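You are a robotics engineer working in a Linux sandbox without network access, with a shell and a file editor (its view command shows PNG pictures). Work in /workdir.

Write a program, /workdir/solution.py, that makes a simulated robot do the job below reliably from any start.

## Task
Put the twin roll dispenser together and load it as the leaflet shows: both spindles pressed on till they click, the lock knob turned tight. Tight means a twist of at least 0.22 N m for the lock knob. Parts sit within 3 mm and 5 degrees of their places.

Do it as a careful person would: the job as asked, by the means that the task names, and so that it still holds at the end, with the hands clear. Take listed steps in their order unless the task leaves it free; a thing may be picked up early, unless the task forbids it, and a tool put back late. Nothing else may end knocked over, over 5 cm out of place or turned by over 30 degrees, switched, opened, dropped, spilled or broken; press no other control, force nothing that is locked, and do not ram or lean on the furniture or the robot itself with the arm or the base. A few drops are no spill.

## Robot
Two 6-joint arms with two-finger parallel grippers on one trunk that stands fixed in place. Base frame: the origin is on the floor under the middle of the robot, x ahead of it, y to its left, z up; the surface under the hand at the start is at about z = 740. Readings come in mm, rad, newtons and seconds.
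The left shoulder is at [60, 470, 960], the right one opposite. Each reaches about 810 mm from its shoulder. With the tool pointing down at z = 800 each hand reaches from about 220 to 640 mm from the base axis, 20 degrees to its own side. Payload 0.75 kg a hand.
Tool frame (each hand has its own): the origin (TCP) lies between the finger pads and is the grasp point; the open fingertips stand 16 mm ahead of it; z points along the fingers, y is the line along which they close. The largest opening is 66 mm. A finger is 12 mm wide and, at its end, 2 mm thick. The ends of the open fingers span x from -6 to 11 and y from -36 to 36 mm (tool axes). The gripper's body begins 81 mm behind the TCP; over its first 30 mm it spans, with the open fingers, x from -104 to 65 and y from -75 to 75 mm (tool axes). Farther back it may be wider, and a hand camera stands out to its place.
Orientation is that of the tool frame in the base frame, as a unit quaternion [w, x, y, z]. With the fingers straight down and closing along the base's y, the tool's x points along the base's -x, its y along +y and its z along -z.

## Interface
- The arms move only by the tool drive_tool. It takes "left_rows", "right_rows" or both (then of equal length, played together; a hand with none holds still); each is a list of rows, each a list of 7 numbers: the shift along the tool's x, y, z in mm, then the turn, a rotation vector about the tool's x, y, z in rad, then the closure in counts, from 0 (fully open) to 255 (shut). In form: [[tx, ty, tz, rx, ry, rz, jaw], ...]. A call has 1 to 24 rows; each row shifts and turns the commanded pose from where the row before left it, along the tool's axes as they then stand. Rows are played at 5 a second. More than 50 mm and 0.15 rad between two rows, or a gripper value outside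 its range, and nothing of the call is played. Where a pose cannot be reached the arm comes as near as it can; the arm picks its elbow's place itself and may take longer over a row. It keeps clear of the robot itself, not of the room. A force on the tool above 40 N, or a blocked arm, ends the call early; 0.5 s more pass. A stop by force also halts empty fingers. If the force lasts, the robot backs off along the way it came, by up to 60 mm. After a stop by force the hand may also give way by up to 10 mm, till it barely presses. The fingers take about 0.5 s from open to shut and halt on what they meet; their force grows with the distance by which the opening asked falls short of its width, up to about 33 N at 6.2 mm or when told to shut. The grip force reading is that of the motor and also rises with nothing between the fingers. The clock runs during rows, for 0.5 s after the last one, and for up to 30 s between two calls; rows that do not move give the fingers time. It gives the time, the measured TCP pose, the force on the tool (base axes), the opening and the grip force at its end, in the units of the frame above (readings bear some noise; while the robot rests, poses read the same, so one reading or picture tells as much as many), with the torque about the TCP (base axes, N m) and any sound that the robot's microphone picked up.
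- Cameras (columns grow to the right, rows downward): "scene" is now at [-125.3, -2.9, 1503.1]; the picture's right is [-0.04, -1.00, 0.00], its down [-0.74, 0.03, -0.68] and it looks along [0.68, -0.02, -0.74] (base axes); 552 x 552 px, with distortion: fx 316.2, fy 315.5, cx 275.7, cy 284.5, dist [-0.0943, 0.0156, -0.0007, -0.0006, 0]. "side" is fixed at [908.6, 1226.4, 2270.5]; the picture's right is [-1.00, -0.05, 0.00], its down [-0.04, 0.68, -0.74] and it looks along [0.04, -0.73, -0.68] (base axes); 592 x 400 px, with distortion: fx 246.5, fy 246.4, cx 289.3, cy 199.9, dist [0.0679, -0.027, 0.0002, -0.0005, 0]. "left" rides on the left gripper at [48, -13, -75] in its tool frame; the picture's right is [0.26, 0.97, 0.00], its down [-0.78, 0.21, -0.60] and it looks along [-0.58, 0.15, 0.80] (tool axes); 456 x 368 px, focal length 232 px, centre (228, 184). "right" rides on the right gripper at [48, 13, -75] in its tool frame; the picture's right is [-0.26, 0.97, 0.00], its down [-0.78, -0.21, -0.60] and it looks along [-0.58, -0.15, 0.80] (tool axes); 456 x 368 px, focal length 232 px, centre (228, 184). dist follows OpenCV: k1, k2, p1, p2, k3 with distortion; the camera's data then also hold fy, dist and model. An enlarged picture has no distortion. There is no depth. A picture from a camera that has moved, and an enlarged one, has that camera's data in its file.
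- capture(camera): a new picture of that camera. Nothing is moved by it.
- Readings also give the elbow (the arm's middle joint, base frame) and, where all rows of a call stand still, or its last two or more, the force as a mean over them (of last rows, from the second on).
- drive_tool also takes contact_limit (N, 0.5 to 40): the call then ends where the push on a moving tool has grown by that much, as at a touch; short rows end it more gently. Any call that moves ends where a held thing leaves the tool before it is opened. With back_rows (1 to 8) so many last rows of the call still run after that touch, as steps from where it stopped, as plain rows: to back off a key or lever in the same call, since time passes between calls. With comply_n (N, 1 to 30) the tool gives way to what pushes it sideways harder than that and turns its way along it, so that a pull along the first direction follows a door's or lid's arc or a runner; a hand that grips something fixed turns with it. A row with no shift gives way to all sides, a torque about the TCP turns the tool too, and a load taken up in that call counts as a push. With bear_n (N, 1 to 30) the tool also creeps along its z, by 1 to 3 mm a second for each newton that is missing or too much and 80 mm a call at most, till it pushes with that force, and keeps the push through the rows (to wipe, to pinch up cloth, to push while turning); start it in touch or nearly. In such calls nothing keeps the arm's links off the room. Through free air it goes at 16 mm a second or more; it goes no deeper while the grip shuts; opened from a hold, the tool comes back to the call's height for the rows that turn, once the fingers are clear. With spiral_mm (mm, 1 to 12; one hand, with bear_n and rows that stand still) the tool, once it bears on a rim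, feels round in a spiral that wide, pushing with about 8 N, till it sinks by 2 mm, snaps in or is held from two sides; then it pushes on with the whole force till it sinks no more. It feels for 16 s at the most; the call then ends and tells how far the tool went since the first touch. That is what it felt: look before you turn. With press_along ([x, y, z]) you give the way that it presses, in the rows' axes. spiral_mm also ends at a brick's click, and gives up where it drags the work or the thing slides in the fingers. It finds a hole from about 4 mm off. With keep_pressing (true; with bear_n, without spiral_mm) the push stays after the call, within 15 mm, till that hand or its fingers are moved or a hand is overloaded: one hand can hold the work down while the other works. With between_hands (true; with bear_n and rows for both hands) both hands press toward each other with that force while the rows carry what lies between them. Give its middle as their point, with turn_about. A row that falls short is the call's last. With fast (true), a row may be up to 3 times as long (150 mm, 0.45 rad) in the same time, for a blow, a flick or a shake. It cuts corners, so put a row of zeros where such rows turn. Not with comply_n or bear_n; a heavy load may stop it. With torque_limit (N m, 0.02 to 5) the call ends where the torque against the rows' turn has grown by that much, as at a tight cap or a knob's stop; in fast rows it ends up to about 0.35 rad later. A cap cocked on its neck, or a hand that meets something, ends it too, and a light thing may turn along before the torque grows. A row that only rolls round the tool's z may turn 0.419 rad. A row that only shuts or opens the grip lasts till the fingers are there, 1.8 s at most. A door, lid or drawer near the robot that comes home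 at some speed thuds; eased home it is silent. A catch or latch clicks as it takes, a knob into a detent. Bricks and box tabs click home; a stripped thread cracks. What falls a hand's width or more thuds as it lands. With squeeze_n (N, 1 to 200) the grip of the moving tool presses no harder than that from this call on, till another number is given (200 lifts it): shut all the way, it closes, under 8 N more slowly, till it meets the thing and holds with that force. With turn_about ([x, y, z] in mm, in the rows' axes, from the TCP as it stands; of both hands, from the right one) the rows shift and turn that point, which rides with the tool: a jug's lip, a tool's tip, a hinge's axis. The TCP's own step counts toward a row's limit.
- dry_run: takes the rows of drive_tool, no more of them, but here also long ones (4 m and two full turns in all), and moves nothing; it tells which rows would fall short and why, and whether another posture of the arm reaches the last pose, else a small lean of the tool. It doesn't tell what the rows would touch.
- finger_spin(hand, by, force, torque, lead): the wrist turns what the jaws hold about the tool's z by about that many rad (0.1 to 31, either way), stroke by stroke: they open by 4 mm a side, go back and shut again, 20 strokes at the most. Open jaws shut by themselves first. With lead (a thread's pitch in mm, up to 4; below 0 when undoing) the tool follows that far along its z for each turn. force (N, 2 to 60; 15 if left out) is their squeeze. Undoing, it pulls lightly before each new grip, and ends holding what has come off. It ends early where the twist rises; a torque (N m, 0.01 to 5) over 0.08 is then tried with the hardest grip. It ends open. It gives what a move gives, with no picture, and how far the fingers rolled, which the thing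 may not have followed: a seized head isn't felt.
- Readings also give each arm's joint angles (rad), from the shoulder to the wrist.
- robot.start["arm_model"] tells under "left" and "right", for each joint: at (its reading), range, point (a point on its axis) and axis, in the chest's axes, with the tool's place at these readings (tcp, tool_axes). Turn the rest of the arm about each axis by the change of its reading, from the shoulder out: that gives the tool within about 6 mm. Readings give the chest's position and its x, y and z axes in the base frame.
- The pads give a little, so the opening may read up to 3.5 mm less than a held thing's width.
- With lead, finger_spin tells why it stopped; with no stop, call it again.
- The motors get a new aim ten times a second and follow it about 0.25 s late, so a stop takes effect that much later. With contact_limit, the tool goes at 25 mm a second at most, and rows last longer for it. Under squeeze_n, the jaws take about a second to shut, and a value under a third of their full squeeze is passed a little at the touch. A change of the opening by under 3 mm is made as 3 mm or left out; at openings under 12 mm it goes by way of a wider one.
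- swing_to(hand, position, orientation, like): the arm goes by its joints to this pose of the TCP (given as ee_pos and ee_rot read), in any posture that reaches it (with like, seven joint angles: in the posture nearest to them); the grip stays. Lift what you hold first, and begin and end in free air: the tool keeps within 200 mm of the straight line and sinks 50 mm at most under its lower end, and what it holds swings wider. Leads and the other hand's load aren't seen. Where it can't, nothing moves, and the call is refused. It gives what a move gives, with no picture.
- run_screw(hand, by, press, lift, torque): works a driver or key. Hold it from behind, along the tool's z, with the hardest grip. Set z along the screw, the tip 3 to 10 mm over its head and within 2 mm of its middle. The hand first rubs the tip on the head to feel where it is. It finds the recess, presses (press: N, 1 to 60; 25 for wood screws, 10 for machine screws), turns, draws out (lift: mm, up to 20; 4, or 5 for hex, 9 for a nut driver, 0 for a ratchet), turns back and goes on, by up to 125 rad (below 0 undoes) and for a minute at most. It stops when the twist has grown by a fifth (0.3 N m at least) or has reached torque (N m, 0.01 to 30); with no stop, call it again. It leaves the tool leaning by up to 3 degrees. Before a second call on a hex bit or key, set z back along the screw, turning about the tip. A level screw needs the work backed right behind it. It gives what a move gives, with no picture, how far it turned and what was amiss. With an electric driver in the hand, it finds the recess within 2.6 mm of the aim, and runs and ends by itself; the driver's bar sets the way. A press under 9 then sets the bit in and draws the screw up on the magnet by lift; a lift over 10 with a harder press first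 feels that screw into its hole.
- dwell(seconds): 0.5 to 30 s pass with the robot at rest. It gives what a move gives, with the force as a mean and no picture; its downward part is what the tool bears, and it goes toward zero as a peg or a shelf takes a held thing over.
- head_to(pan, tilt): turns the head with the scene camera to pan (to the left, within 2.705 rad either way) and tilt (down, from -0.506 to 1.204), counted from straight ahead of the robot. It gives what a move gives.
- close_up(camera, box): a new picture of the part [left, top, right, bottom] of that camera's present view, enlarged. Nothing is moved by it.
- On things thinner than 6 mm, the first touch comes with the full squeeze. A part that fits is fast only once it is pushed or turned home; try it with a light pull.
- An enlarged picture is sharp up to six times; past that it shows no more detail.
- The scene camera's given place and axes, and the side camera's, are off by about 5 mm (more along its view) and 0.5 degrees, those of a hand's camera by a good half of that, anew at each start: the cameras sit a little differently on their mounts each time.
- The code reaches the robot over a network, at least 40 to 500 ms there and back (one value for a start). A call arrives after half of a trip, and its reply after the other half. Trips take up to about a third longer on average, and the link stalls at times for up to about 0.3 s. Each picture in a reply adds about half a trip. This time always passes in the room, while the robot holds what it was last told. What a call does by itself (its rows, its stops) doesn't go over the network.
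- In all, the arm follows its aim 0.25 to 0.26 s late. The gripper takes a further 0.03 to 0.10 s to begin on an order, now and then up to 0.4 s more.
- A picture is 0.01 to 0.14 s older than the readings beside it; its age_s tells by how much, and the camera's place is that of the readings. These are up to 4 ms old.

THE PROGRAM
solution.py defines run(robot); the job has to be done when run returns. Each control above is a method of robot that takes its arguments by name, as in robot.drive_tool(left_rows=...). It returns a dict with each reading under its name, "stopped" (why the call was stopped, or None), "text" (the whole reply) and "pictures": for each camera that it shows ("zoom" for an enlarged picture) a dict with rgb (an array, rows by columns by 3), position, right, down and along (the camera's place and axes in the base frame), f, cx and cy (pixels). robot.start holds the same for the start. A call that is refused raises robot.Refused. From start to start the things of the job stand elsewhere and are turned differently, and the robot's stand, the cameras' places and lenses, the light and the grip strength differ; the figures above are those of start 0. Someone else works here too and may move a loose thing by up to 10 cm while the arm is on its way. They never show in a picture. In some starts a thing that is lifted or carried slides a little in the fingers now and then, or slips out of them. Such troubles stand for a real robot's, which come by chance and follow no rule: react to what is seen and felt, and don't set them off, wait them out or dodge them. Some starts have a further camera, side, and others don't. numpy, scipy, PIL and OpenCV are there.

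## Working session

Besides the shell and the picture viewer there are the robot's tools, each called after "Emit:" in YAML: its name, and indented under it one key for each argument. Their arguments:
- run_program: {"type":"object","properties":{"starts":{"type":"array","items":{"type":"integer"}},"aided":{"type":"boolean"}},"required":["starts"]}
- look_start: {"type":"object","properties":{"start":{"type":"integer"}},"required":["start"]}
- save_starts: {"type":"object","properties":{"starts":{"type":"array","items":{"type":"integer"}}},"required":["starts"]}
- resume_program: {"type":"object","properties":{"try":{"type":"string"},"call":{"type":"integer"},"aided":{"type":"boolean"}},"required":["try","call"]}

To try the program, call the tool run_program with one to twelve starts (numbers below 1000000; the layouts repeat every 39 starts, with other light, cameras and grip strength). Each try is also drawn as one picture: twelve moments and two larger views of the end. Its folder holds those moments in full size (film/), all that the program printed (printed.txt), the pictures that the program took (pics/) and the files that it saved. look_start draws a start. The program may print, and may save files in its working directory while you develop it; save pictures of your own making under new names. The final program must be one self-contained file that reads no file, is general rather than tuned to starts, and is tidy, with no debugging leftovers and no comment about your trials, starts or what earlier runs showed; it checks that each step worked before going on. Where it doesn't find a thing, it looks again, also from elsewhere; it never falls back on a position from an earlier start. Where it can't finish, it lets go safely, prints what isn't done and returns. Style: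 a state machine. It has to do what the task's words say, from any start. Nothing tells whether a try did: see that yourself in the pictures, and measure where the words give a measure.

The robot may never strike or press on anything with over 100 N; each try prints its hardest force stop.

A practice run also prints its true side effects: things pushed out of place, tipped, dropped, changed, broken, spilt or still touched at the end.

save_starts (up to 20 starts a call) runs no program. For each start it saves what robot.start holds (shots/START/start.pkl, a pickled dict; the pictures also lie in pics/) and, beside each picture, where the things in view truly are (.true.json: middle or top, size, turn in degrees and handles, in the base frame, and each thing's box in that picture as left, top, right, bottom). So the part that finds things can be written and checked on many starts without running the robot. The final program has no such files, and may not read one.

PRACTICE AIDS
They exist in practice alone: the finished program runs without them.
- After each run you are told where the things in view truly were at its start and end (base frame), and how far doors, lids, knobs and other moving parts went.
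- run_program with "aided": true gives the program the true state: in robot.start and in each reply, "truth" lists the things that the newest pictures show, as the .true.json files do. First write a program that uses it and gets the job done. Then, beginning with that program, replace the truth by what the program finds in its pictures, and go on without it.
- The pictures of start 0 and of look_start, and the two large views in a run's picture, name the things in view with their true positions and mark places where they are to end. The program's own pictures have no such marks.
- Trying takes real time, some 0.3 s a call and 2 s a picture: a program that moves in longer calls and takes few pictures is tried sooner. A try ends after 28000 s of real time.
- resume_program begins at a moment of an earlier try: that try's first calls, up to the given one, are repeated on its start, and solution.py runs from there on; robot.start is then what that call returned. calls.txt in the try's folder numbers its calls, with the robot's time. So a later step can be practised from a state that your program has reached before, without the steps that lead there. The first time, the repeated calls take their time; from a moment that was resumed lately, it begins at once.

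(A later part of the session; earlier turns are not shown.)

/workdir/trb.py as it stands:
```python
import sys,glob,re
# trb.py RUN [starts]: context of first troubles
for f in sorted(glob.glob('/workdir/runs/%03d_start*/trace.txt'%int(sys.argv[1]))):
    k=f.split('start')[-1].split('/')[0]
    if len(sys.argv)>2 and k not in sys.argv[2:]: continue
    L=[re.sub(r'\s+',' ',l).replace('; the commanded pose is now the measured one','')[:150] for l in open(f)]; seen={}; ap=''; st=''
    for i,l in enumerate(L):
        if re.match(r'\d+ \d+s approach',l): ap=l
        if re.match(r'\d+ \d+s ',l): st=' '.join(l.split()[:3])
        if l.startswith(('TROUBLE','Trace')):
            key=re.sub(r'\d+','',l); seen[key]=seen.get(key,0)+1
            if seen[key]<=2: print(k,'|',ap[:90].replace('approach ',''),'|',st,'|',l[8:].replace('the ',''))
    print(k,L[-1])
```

Emit:
run_program:
  starts: [211,213,219,229,230,233,199,203,206,207,208,212]
  aided: true

```text
start 211: the program ran to its end; ended at 1418 s after 686 calls; force stops 0; side effects: none; picture: runs/065_start211/film.png
truly, at the start (base frame, mm): back plate middle [573.0, -250.0, 811.0], turned 77.0 degrees; dispenser cover middle [522.0, -609.0, 805.0], turned 7.0 degrees; shutter middle [396.0, -404.0, 793.0], turned -79.0 degrees; brake ring middle [490.0, -62.0, 745.0], turned -87.0 degrees; pink toilet roll middle [461.0, 257.0, 789.0], turned -145.0 degrees; brake ring middle [363.0, 123.0, 745.0], turned 57.0 degrees; pink toilet roll middle [656.0, 274.0, 789.0], turned 12.0 degrees; lock knob middle [289.0, -591.0, 751.0], turned 150.0 degrees; roll spindle middle [473.0, 34.0, 758.0], turned -22.0 degrees; roll spindle middle [333.0, 237.0, 758.0], turned -112.0 degrees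; slotted block middle [396.0, -404.0, 754.0], turned -79.0 degrees
truly, at the end (base frame, mm): back plate middle [388.0, -32.0, 811.0], turned -92.0 degrees; dispenser cover middle [388.0, -32.0, 809.0], turned -92.0 degrees; shutter middle [325.0, -76.0, 789.0], turned 87.0 degrees; brake ring middle [386.0, -95.0, 749.0], turned 90.0 degrees; pink toilet roll middle [387.0, -95.0, 803.0], turned 65.0 degrees; brake ring middle [391.0, 31.0, 749.0], turned -64.0 degrees; pink toilet roll middle [391.0, 32.0, 803.0], turned 60.0 degrees; lock knob middle [388.0, -32.0, 886.0], turned -130.0 degrees; roll spindle middle [386.0, -95.0, 796.0], turned -135.0 degrees; roll spindle middle [391.0, 31.0, 796.0], turned 102.0 degrees; slotted block middle [394.0, -405.0, 754.0], turned -79.0 degrees
end 686 calls 1416s sim 2156s real seated 9

start 213: the program ran to its end; ended at 1272 s after 664 calls; force stops 0; side effects: none; picture: runs/065_start213/film.png
truly, at the start (base frame, mm): back plate middle [511.0, 0.0, 811.0], turned 13.0 degrees; dispenser cover middle [555.0, -291.0, 805.0], turned -169.0 degrees; shutter middle [330.0, -211.0, 793.0], turned -73.0 degrees; brake ring middle [353.0, 443.0, 745.0], turned 90.0 degrees; pink toilet roll middle [537.0, 223.0, 789.0], turned -89.0 degrees; brake ring middle [393.0, 233.0, 745.0], turned 142.0 degrees; pink toilet roll middle [515.0, 434.0, 789.0], turned 78.0 degrees; lock knob middle [367.0, 146.0, 751.0], turned -107.0 degrees; roll spindle middle [360.0, 318.0, 758.0], turned -11.0 degrees; roll spindle middle [327.0, -12.0, 758.0], turned 84.0 degrees; slotted block middle [330.0, -211.0, 754.0], turned -73.0 degrees
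truly, at the end (base frame, mm): back plate middle [351.0, 50.0, 811.0], turned -85.0 degrees; dispenser cover middle [351.0, 49.0, 809.0], turned -85.0 degrees; shutter middle [294.0, -1.0, 789.0], turned 95.0 degrees; brake ring middle [357.0, -13.0, 749.0], turned 154.0 degrees; pink toilet roll middle [346.0, 113.0, 803.0], turned -156.0 degrees; brake ring middle [346.0, 112.0, 749.0], turned 102.0 degrees; pink toilet roll middle [358.0, -14.0, 803.0], turned 172.0 degrees; lock knob middle [351.0, 50.0, 886.0], turned -164.0 degrees; roll spindle middle [346.0, 112.0, 796.0], turned 49.0 degrees; roll spindle middle [356.0, -13.0, 796.0], turned -30.0 degrees
TROUBLE the spindle is no longer where it was
TROUBLE the lock knob is no longer where it was
end 664 calls 1271s sim 1997s real seated 9

start 219: the program ran to its end; ended at 1246 s after 672 calls; force stops 0; side effects: none; picture: runs/065_start219/film.png
truly, at the start (base frame, mm): back plate middle [524.0, -126.0, 811.0], turned -86.0 degrees; dispenser cover middle [552.0, -465.0, 805.0], turned 70.0 degrees; shutter middle [318.0, -263.0, 793.0], turned -75.0 degrees; brake ring middle [281.0, 150.0, 745.0], turned 35.0 degrees; pink toilet roll middle [534.0, 94.0, 789.0], turned -79.0 degrees; brake ring middle [358.0, 54.0, 745.0], turned 71.0 degrees; pink toilet roll middle [392.0, 354.0, 789.0], turned -36.0 degrees; lock knob middle [385.0, -400.0, 751.0], turned -27.0 degrees; roll spindle middle [374.0, 177.0, 758.0], turned 82.0 degrees; roll spindle middle [640.0, 394.0, 758.0], turned 100.0 degrees; slotted block middle [318.0, -263.0, 754.0], turned -75.0 degrees
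truly, at the end (base frame, mm): back plate middle [405.0, -146.0, 811.0], turned 133.0 degrees; dispenser cover middle [405.0, -146.0, 809.0], turned 133.0 degrees; shutter middle [419.0, -70.0, 789.0], turned 133.0 degrees; brake ring middle [362.0, -100.0, 749.0], turned -103.0 degrees; pink toilet roll middle [364.0, -101.0, 803.0], turned -81.0 degrees; brake ring middle [448.0, -193.0, 749.0], turned 69.0 degrees; pink toilet roll middle [450.0, -192.0, 803.0], turned -143.0 degrees; lock knob middle [405.0, -146.0, 886.0], turned -137.0 degrees; roll spindle middle [448.0, -192.0, 796.0], turned -131.0 degrees; roll spindle middle [363.0, -100.0, 796.0], turned 88.0 degrees
end 672 calls 1246s sim 2065s real seated 9

start 229: the program ran to its end; ended at 1288 s after 641 calls; force stops 0; side effects: none; picture: runs/065_start229/film.png
truly, at the start (base frame, mm): back plate middle [424.0, 8.0, 811.0], turned 171.0 degrees; dispenser cover middle [559.0, -347.0, 805.0], turned -60.0 degrees; shutter middle [361.0, -197.0, 793.0], turned -120.0 degrees; brake ring middle [303.0, 460.0, 745.0], turned 8.0 degrees; pink toilet roll middle [542.0, 313.0, 789.0], turned -102.0 degrees; brake ring middle [395.0, 399.0, 745.0], turned -95.0 degrees; pink toilet roll middle [575.0, 489.0, 789.0], turned 103.0 degrees; lock knob middle [384.0, -378.0, 751.0], turned -123.0 degrees; roll spindle middle [522.0, 143.0, 758.0], turned -178.0 degrees; roll spindle middle [356.0, 158.0, 758.0], turned -2.0 degrees; slotted block middle [361.0, -197.0, 754.0], turned -120.0 degrees; dispenser leaflet middle [727.0, 126.0, 873.0], turned -91.0 degrees
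truly, at the end (base frame, mm): back plate middle [336.0, 4.0, 811.0], turned -93.0 degrees; dispenser cover middle [336.0, 4.0, 809.0], turned -93.0 degrees; shutter middle [272.0, -39.0, 789.0], turned -93.0 degrees; brake ring middle [333.0, -59.0, 749.0], turned 81.0 degrees; pink toilet roll middle [337.0, 68.0, 803.0], turned 17.0 degrees; brake ring middle [339.0, 67.0, 749.0], turned -143.0 degrees; pink toilet roll middle [333.0, -61.0, 803.0], turned -94.0 degrees; lock knob middle [336.0, 4.0, 886.0], turned -178.0 degrees; roll spindle middle [333.0, -59.0, 796.0], turned 176.0 degrees; roll spindle middle [339.0, 67.0, 796.0], turned -152.0 degrees
TROUBLE the left hand was stopped: stopped in row 7 (left hand): the held thing left the tool; the commanded pose is now the measured one
end 641 calls 1286s sim 1985s real seated 9

start 230: the program ran to its end; ended at 1366 s after 689 calls; force stops 0; side effects: none; picture: runs/065_start230/film.png
truly, at the start (base frame, mm): back plate middle [536.0, -102.0, 811.0], turned -88.0 degrees; dispenser cover middle [624.0, -527.0, 805.0], turned 98.0 degrees; shutter middle [371.0, -279.0, 793.0], turned -67.0 degrees; brake ring middle [381.0, 365.0, 745.0], turned -5.0 degrees; pink toilet roll middle [606.0, 112.0, 789.0], turned -100.0 degrees; brake ring middle [415.0, 228.0, 745.0], turned -120.0 degrees; pink toilet roll middle [540.0, 327.0, 789.0], turned -31.0 degrees; lock knob middle [377.0, -377.0, 751.0], turned 61.0 degrees; roll spindle middle [364.0, 1.0, 758.0], turned 141.0 degrees; roll spindle middle [329.0, 134.0, 758.0], turned 0.0 degrees; slotted block middle [371.0, -279.0, 754.0], turned -67.0 degrees
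truly, at the end (base frame, mm): back plate middle [391.0, -21.0, 811.0], turned -88.0 degrees; dispenser cover middle [392.0, -21.0, 809.0], turned -88.0 degrees; shutter middle [331.0, -70.0, 789.0], turned 92.0 degrees; brake ring middle [394.0, -84.0, 749.0], turned -4.0 degrees; pink toilet roll middle [395.0, -85.0, 803.0], turned -143.0 degrees; brake ring middle [389.0, 42.0, 749.0], turned 62.0 degrees; pink toilet roll middle [390.0, 40.0, 803.0], turned -71.0 degrees; lock knob middle [391.0, -21.0, 886.0], turned 122.0 degrees; roll spindle middle [394.0, -84.0, 796.0], turned -174.0 degrees; roll spindle middle [388.0, 42.0, 796.0], turned 25.0 degrees
TROUBLE the left hand was stopped: stopped in row 24 (left hand): the held thing left the tool; the commanded pose is now the measured one
end 689 calls 1365s sim 2100s real seated 9

start 233: the program ran to its end; ended at 1227 s after 635 calls; force stops 0; side effects: none; picture: runs/065_start233/film.png
truly, at the start (base frame, mm): back plate middle [469.0, 15.0, 811.0], turned 3.0 degrees; dispenser cover middle [596.0, -435.0, 805.0], turned 42.0 degrees; shutter middle [341.0, -145.0, 793.0], turned -91.0 degrees; brake ring middle [351.0, 428.0, 745.0], turned 44.0 degrees; pink toilet roll middle [575.0, 217.0, 789.0], turned 0.0 degrees; brake ring middle [400.0, 269.0, 745.0], turned -114.0 degrees; pink toilet roll middle [552.0, 457.0, 789.0], turned 142.0 degrees; lock knob middle [354.0, -317.0, 751.0], turned -109.0 degrees; roll spindle middle [323.0, 177.0, 792.0], turned -91.0 degrees; roll spindle middle [432.0, 167.0, 758.0], turned 6.0 degrees; slotted block middle [341.0, -145.0, 754.0], turned -91.0 degrees
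truly, at the end (base frame, mm): back plate middle [489.0, 599.0, 811.0], turned 3.0 degrees; dispenser cover middle [596.0, -435.0, 805.0], turned 42.0 degrees; shutter middle [341.0, -145.0, 793.0], turned -91.0 degrees; brake ring middle [552.0, 603.0, 749.0], turned -159.0 degrees; pink toilet roll middle [444.0, 178.0, 789.0], turned 131.0 degrees; brake ring middle [426.0, 596.0, 749.0], turned 178.0 degrees; pink toilet roll middle [595.0, 271.0, 789.0], turned -158.0 degrees; lock knob middle [354.0, -317.0, 751.0], turned -109.0 degrees; roll spindle middle [552.0, 603.0, 796.0], turned -40.0 degrees; roll spindle middle [426.0, 596.0, 796.0], turned 103.0 degrees
TROUBLE the roll does not show in the hand
TROUBLE the roll does not show in the hand
TROUBLE the roll does not show in the hand
TROUBLE the roll does not show in the hand
end 635 calls 1227s sim 1937s real seated 4

start 199: the program ran to its end; ended at 1333 s after 609 calls; force stops 0; side effects: none; picture: runs/065_start199/film.png
truly, at the start (base frame, mm): back plate middle [549.0, -70.0, 811.0], turned 96.0 degrees; dispenser cover middle [432.0, -428.0, 805.0], turned 176.0 degrees; shutter middle [329.0, -268.0, 793.0], turned -63.0 degrees; brake ring middle [328.0, 204.0, 745.0], turned 128.0 degrees; pink toilet roll middle [478.0, 160.0, 789.0], turned 13.0 degrees; brake ring middle [376.0, 440.0, 745.0], turned -142.0 degrees; pink toilet roll middle [635.0, 364.0, 789.0], turned 24.0 degrees; lock knob middle [618.0, -283.0, 751.0], turned 163.0 degrees; roll spindle middle [325.0, 15.0, 758.0], turned 61.0 degrees; roll spindle middle [328.0, -113.0, 758.0], turned -80.0 degrees; slotted block middle [329.0, -268.0, 754.0], turned -63.0 degrees
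truly, at the end (base frame, mm): back plate middle [351.0, -32.0, 811.0], turned -84.0 degrees; dispenser cover middle [352.0, -31.0, 809.0], turned -84.0 degrees; shutter middle [295.0, -84.0, 789.0], turned -84.0 degrees; brake ring middle [358.0, -95.0, 749.0], turned -152.0 degrees; pink toilet roll middle [360.0, -93.0, 803.0], turned -141.0 degrees; brake ring middle [345.0, 31.0, 749.0], turned -46.0 degrees; pink toilet roll middle [342.0, 30.0, 803.0], turned -122.0 degrees; lock knob middle [351.0, -32.0, 886.0], turned -104.0 degrees; roll spindle middle [358.0, -95.0, 796.0], turned -100.0 degrees; roll spindle middle [345.0, 31.0, 796.0], turned 110.0 degrees
end 609 calls 1331s sim 2059s real seated 9

start 203: the program ran to its end; ended at 1326 s after 666 calls; force stops 0; side effects: none; picture: runs/065_start203/film.png
truly, at the start (base frame, mm): back plate middle [538.0, -211.0, 811.0], turned 81.0 degrees; dispenser cover middle [523.0, -522.0, 805.0], turned 97.0 degrees; shutter middle [355.0, -356.0, 793.0], turned -87.0 degrees; brake ring middle [368.0, 192.0, 745.0], turned -138.0 degrees; pink toilet roll middle [475.0, 47.0, 789.0], turned -161.0 degrees; brake ring middle [294.0, -8.0, 745.0], turned 168.0 degrees; pink toilet roll middle [489.0, 243.0, 789.0], turned 107.0 degrees; lock knob middle [285.0, -388.0, 751.0], turned -46.0 degrees; roll spindle middle [343.0, 319.0, 758.0], turned -118.0 degrees; roll spindle middle [360.0, -237.0, 758.0], turned 149.0 degrees; slotted block middle [355.0, -356.0, 754.0], turned -87.0 degrees
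truly, at the end (base frame, mm): back plate middle [361.0, -41.0, 811.0], turned -77.0 degrees; dispenser cover middle [361.0, -42.0, 809.0], turned -77.0 degrees; shutter middle [314.0, -100.0, 789.0], turned 103.0 degrees; brake ring middle [375.0, -103.0, 749.0], turned 142.0 degrees; pink toilet roll middle [349.0, 19.0, 803.0], turned -61.0 degrees; brake ring middle [346.0, 19.0, 749.0], turned 60.0 degrees; pink toilet roll middle [377.0, -104.0, 803.0], turned 59.0 degrees; lock knob middle [361.0, -41.0, 886.0], turned -12.0 degrees; roll spindle middle [347.0, 20.0, 796.0], turned 42.0 degrees; roll spindle middle [375.0, -103.0, 796.0], turned -98.0 degrees; slotted block middle [354.0, -356.0, 754.0], turned -87.0 degrees
end 666 calls 1325s sim 2133s real seated 9

start 206: the program ran to its end; ended at 1510 s after 749 calls; force stops 0; side effects: none; picture: runs/065_start206/film.png
truly, at the start (base frame, mm): back plate middle [556.0, -72.0, 811.0], turned 175.0 degrees; dispenser cover middle [445.0, -435.0, 805.0], turned -86.0 degrees; shutter middle [429.0, -238.0, 793.0], turned -77.0 degrees; brake ring middle [348.0, 350.0, 745.0], turned -145.0 degrees; pink toilet roll middle [422.0, 184.0, 789.0], turned -169.0 degrees; brake ring middle [428.0, 490.0, 745.0], turned 75.0 degrees; pink toilet roll middle [569.0, 444.0, 789.0], turned -15.0 degrees; lock knob middle [329.0, -160.0, 751.0], turned -167.0 degrees; roll spindle middle [353.0, 44.0, 758.0], turned 111.0 degrees; roll spindle middle [551.0, 165.0, 758.0], turned 132.0 degrees; slotted block middle [429.0, -238.0, 754.0], turned -77.0 degrees
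truly, at the end (base frame, mm): back plate middle [403.0, 67.0, 811.0], turned -94.0 degrees; dispenser cover middle [403.0, 67.0, 809.0], turned -94.0 degrees; shutter middle [341.0, 25.0, 789.0], turned 86.0 degrees; brake ring middle [399.0, 4.0, 749.0], turned -14.0 degrees; pink toilet roll middle [400.0, 3.0, 803.0], turned -69.0 degrees; brake ring middle [408.0, 130.0, 749.0], turned 105.0 degrees; pink toilet roll middle [406.0, 131.0, 803.0], turned 99.0 degrees; lock knob middle [403.0, 67.0, 886.0], turned -40.0 degrees; roll spindle middle [408.0, 130.0, 796.0], turned 33.0 degrees; roll spindle middle [399.0, 4.0, 796.0], turned -136.0 degrees
TROUBLE the right hand was stopped: stopped in row 7 (right hand): the held thing left the tool; the commanded pose is now the measured one
TROUBLE the left hand was stopped: stopped in row 1 (left hand): the held thing left the tool; the commanded pose is now the measured one
TROUBLE the right hand was stopped: stopped in row 6 (right hand): the held thing left the tool; the commanded pose is now the measured one
end 749 calls 1509s sim 2380s real seated 9

start 207: the program ran to its end; ended at 1846 s after 823 calls; force stops 0; side effects: none; picture: runs/065_start207/film.png
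truly, at the start (base frame, mm): back plate middle [494.0, -78.0, 811.0], turned -89.0 degrees; dispenser cover middle [511.0, -462.0, 805.0], turned -79.0 degrees; shutter middle [365.0, -320.0, 793.0], turned -88.0 degrees; brake ring middle [288.0, 151.0, 745.0], turned -76.0 degrees; pink toilet roll middle [447.0, 162.0, 789.0], turned 165.0 degrees; brake ring middle [338.0, -5.0, 745.0], turned 23.0 degrees; pink toilet roll middle [401.0, 340.0, 789.0], turned 94.0 degrees; lock knob middle [287.0, -318.0, 751.0], turned -95.0 degrees; roll spindle middle [332.0, -136.0, 758.0], turned 168.0 degrees; roll spindle middle [582.0, 329.0, 758.0], turned -162.0 degrees; slotted block middle [365.0, -320.0, 754.0], turned -88.0 degrees; dispenser leaflet middle [758.0, -54.0, 873.0], turned -105.0 degrees
truly, at the end (base frame, mm): back plate middle [347.0, -16.0, 811.0], turned 124.0 degrees; dispenser cover middle [347.0, -16.0, 809.0], turned 124.0 degrees; shutter middle [370.0, 55.0, 789.0], turned -56.0 degrees; brake ring middle [383.0, -68.0, 749.0], turned -177.0 degrees; pink toilet roll middle [383.0, -70.0, 803.0], turned 14.0 degrees; brake ring middle [312.0, 36.0, 749.0], turned 72.0 degrees; pink toilet roll middle [312.0, 35.0, 803.0], turned -87.0 degrees; lock knob middle [587.0, -538.0, 751.0], turned 134.0 degrees; roll spindle middle [311.0, 36.0, 796.0], turned 168.0 degrees; roll spindle middle [383.0, -68.0, 796.0], turned -54.0 degrees
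TROUBLE the lock knob is no longer where it was
TROUBLE the lock knob is no longer where it was
TROUBLE the lock knob is no longer where it was
TROUBLE the lock knob is no longer where it was
end 823 calls 1845s sim 2507s real seated 8

start 208: the program ran to its end; ended at 1144 s after 643 calls; force stops 0; side effects: none; picture: runs/065_start208/film.png
truly, at the start (base frame, mm): back plate middle [506.0, -104.0, 811.0], turned 3.0 degrees; dispenser cover middle [546.0, -376.0, 805.0], turned -108.0 degrees; shutter middle [302.0, -147.0, 793.0], turned -92.0 degrees; brake ring middle [299.0, 256.0, 745.0], turned 21.0 degrees; pink toilet roll middle [565.0, 99.0, 789.0], turned 88.0 degrees; brake ring middle [403.0, 142.0, 745.0], turned -128.0 degrees; pink toilet roll middle [664.0, 280.0, 789.0], turned -85.0 degrees; lock knob middle [297.0, -305.0, 751.0], turned -131.0 degrees; roll spindle middle [493.0, 358.0, 758.0], turned -93.0 degrees; roll spindle middle [297.0, 101.0, 758.0], turned 67.0 degrees; slotted block middle [302.0, -147.0, 754.0], turned -92.0 degrees
truly, at the end (base frame, mm): back plate middle [395.0, -34.0, 811.0], turned -46.0 degrees; dispenser cover middle [394.0, -34.0, 809.0], turned -46.0 degrees; shutter middle [382.0, -110.0, 789.0], turned -46.0 degrees; brake ring middle [351.0, 11.0, 749.0], turned -26.0 degrees; pink toilet roll middle [439.0, -78.0, 803.0], turned -122.0 degrees; brake ring middle [438.0, -80.0, 749.0], turned -174.0 degrees; pink toilet roll middle [353.0, 13.0, 803.0], turned -12.0 degrees; lock knob middle [395.0, -34.0, 886.0], turned -116.0 degrees; roll spindle middle [351.0, 12.0, 796.0], turned -136.0 degrees; roll spindle middle [438.0, -80.0, 796.0], turned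 -152.0 degrees
end 643 calls 1144s sim 1872s real seated 9

start 212: the program ran to its end; ended at 1262 s after 677 calls; force stops 0; side effects: none; picture: runs/065_start212/film.png
truly, at the start (base frame, mm): back plate middle [443.0, -13.0, 811.0], turned 178.0 degrees; dispenser cover middle [518.0, -378.0, 805.0], turned -179.0 degrees; shutter middle [445.0, -214.0, 793.0], turned -66.0 degrees; brake ring middle [327.0, 138.0, 745.0], turned -63.0 degrees; pink toilet roll middle [562.0, 170.0, 789.0], turned -27.0 degrees; brake ring middle [433.0, 214.0, 745.0], turned -161.0 degrees; pink toilet roll middle [666.0, 418.0, 789.0], turned 162.0 degrees; lock knob middle [401.0, -127.0, 751.0], turned 180.0 degrees; roll spindle middle [526.0, 336.0, 758.0], turned -30.0 degrees; roll spindle middle [311.0, 343.0, 758.0], turned 148.0 degrees; slotted block middle [445.0, -214.0, 754.0], turned -66.0 degrees
truly, at the end (base frame, mm): back plate middle [342.0, 59.0, 811.0], turned -91.0 degrees; dispenser cover middle [342.0, 59.0, 809.0], turned -91.0 degrees; shutter middle [279.0, 15.0, 789.0], turned 89.0 degrees; brake ring middle [344.0, 122.0, 749.0], turned -141.0 degrees; pink toilet roll middle [341.0, -5.0, 803.0], turned -103.0 degrees; brake ring middle [341.0, -3.0, 749.0], turned 136.0 degrees; pink toilet roll middle [341.0, 121.0, 803.0], turned -29.0 degrees; lock knob middle [342.0, 59.0, 886.0], turned -108.0 degrees; roll spindle middle [343.0, 122.0, 796.0], turned 45.0 degrees; roll spindle middle [341.0, -4.0, 796.0], turned -173.0 degrees
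end 677 calls 1261s sim 2097s real seated 9
```

```bash
cd /workdir; ls; python3 trb.py 65 | cut -c1-200 | head -80
```

```text
an1.py
an10.py
an11.py
an12.py
an13.py
an14.py
an15.py
an16.py
an17.py
an18.py
an19.py
an2.py
an20.py
an21.py
an22.py
an23.py
an24.py
an25.py
an26.py
an27.py
an28.py
an29.py
an3.py
an30.py
an31.py
an32.py
an33.py
an34.py
an35.py
an36.py
an37.py
an38.py
an39.py
an4.py
an40.py
an41.py
an42.py
an43.py
an44.py
an45.py
an46.py
an47.py
an48.py
an49.py
an5.py
an50.py
an51.py
an52.py
an6.py
an7.py
an8.py
an9.py
brief.py
build.py
dev.py
e.py
e2.py
ed.py
evalhand.py
exp_base.py
hook.py
lay.py
pics
plotplan.py
resume.txt
rs
runs
sh.py
shots
simplan.py
snap.py
solution.py
sp.sh
src
start0
t1.py
tmp
tools.py
trace.txt
trb.py
viz.py
199 end 609 calls 1331s sim 2059s real seated 9 
203 end 666 calls 1325s sim 2133s real seated 9 
206 | 109 208s back plate right spot [390. 60.] cost 6.6 pitch 40->40 rise 0  | 118 233s transport | right hand was stopped: stopped in row 7 (right hand): held thing left tool 
206 | 214 431s spindle left seat cost 1.1 pitch 45->45 rise 0  | 223 453s transport | left hand was stopped: stopped in row 1 (left hand): held thing left tool 
206 | 552 1141s cover right seat cost 0.8 pitch 40->40 rise 0  | 561 1159s transport | right hand was stopped: stopped in row 6 (right hand): held thing left tool 
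206 end 749 calls 1509s sim 2380s real seated 9 
207 | 107 205s back plate right spot [390. 60.] cost 18.3 pitch 25->25 rise 0  | 117 233s transport | right hand was stopped: stopped in row 7 (right hand): held thing left tool 
207 | 360 734s back plate left spot [345. -45.] cost 1.0 pitch 25->25 rise 0  | 368 760s transport | left hand was stopped: stopped in row 5 (left hand): held thing left tool 
207 | 378 777s back plate left spot [345. -45.] cost 1.0 pitch 25->25 rise 0  | 387 803s transport | left hand was stopped: stopped in row 6 (left hand): held thing left tool 
207 | 571 1182s lock knob right seat cost 0.1 pitch 0->0 rise 0  | 590 1228s thread | lock knob does not catch thread 
207 | 571 1182s lock knob right seat cost 0.1 pitch 0->0 rise 0  | 608 1284s align | back plate is no longer where it was 
207 | 571 1182s lock knob right seat cost 0.1 pitch 0->0 rise 0  | 614 1289s survey | right hand was stopped: stopped in row 3 (right hand): held thing left tool 
207 | 626 1317s lock knob right seat cost 0.0 pitch 0->0 rise 0  | 626 1317s approach | lock knob is no longer where it was 
207 | 665 1438s lock knob right seat cost 1.0 pitch 0->0 rise 0  | 665 1438s approach | lock knob is no longer where it was 
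207 end 823 calls 1845s sim 2507s real seated 8 
208 end 643 calls 1144s sim 1872s real seated 9 
211 end 686 calls 1416s sim 2156s real seated 9 
212 end 677 calls 1261s sim 2097s real seated 9 
213 | 87 154s spindle left spot [435. 533.] cost 4.1 pitch 5->5 rise 0  | 87 154s approach | spindle is no longer where it was 
213 | 504 989s lock knob left seat cost 1.0 pitch 0->0 rise 0  | 504 989s approach | lock knob is no longer where it was 
213 end 664 calls 1271s sim 1997s real seated 9 
219 end 672 calls 1246s sim 2065s real seated 9 
229 | 110 209s spindle left seat cost 1.0 pitch 45->44 rise 0  | 119 232s transport | left hand was stopped: stopped in row 7 (left hand): held thing left tool 
229 end 641 calls 1286s sim 1985s real seated 9 
230 | 365 716s roll left spot [435. 420.] cost 5.4 pitch 29->29 rise 0  | 375 744s transport | left hand was stopped: stopped in row 24 (left hand): held thing left tool 
230 end 689 calls 1365s sim 2100s real seated 9 
233 | 243 426s roll left seat cost 1.0 pitch 0->0 rise 26  | 253 451s align | roll does not show in hand 
233 | 273 483s roll left seat cost 1.0 pitch 0->0 rise 26  | 285 515s align | roll does not show in hand 
233 end 635 calls 1227s sim 1937s real seated 4 
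```

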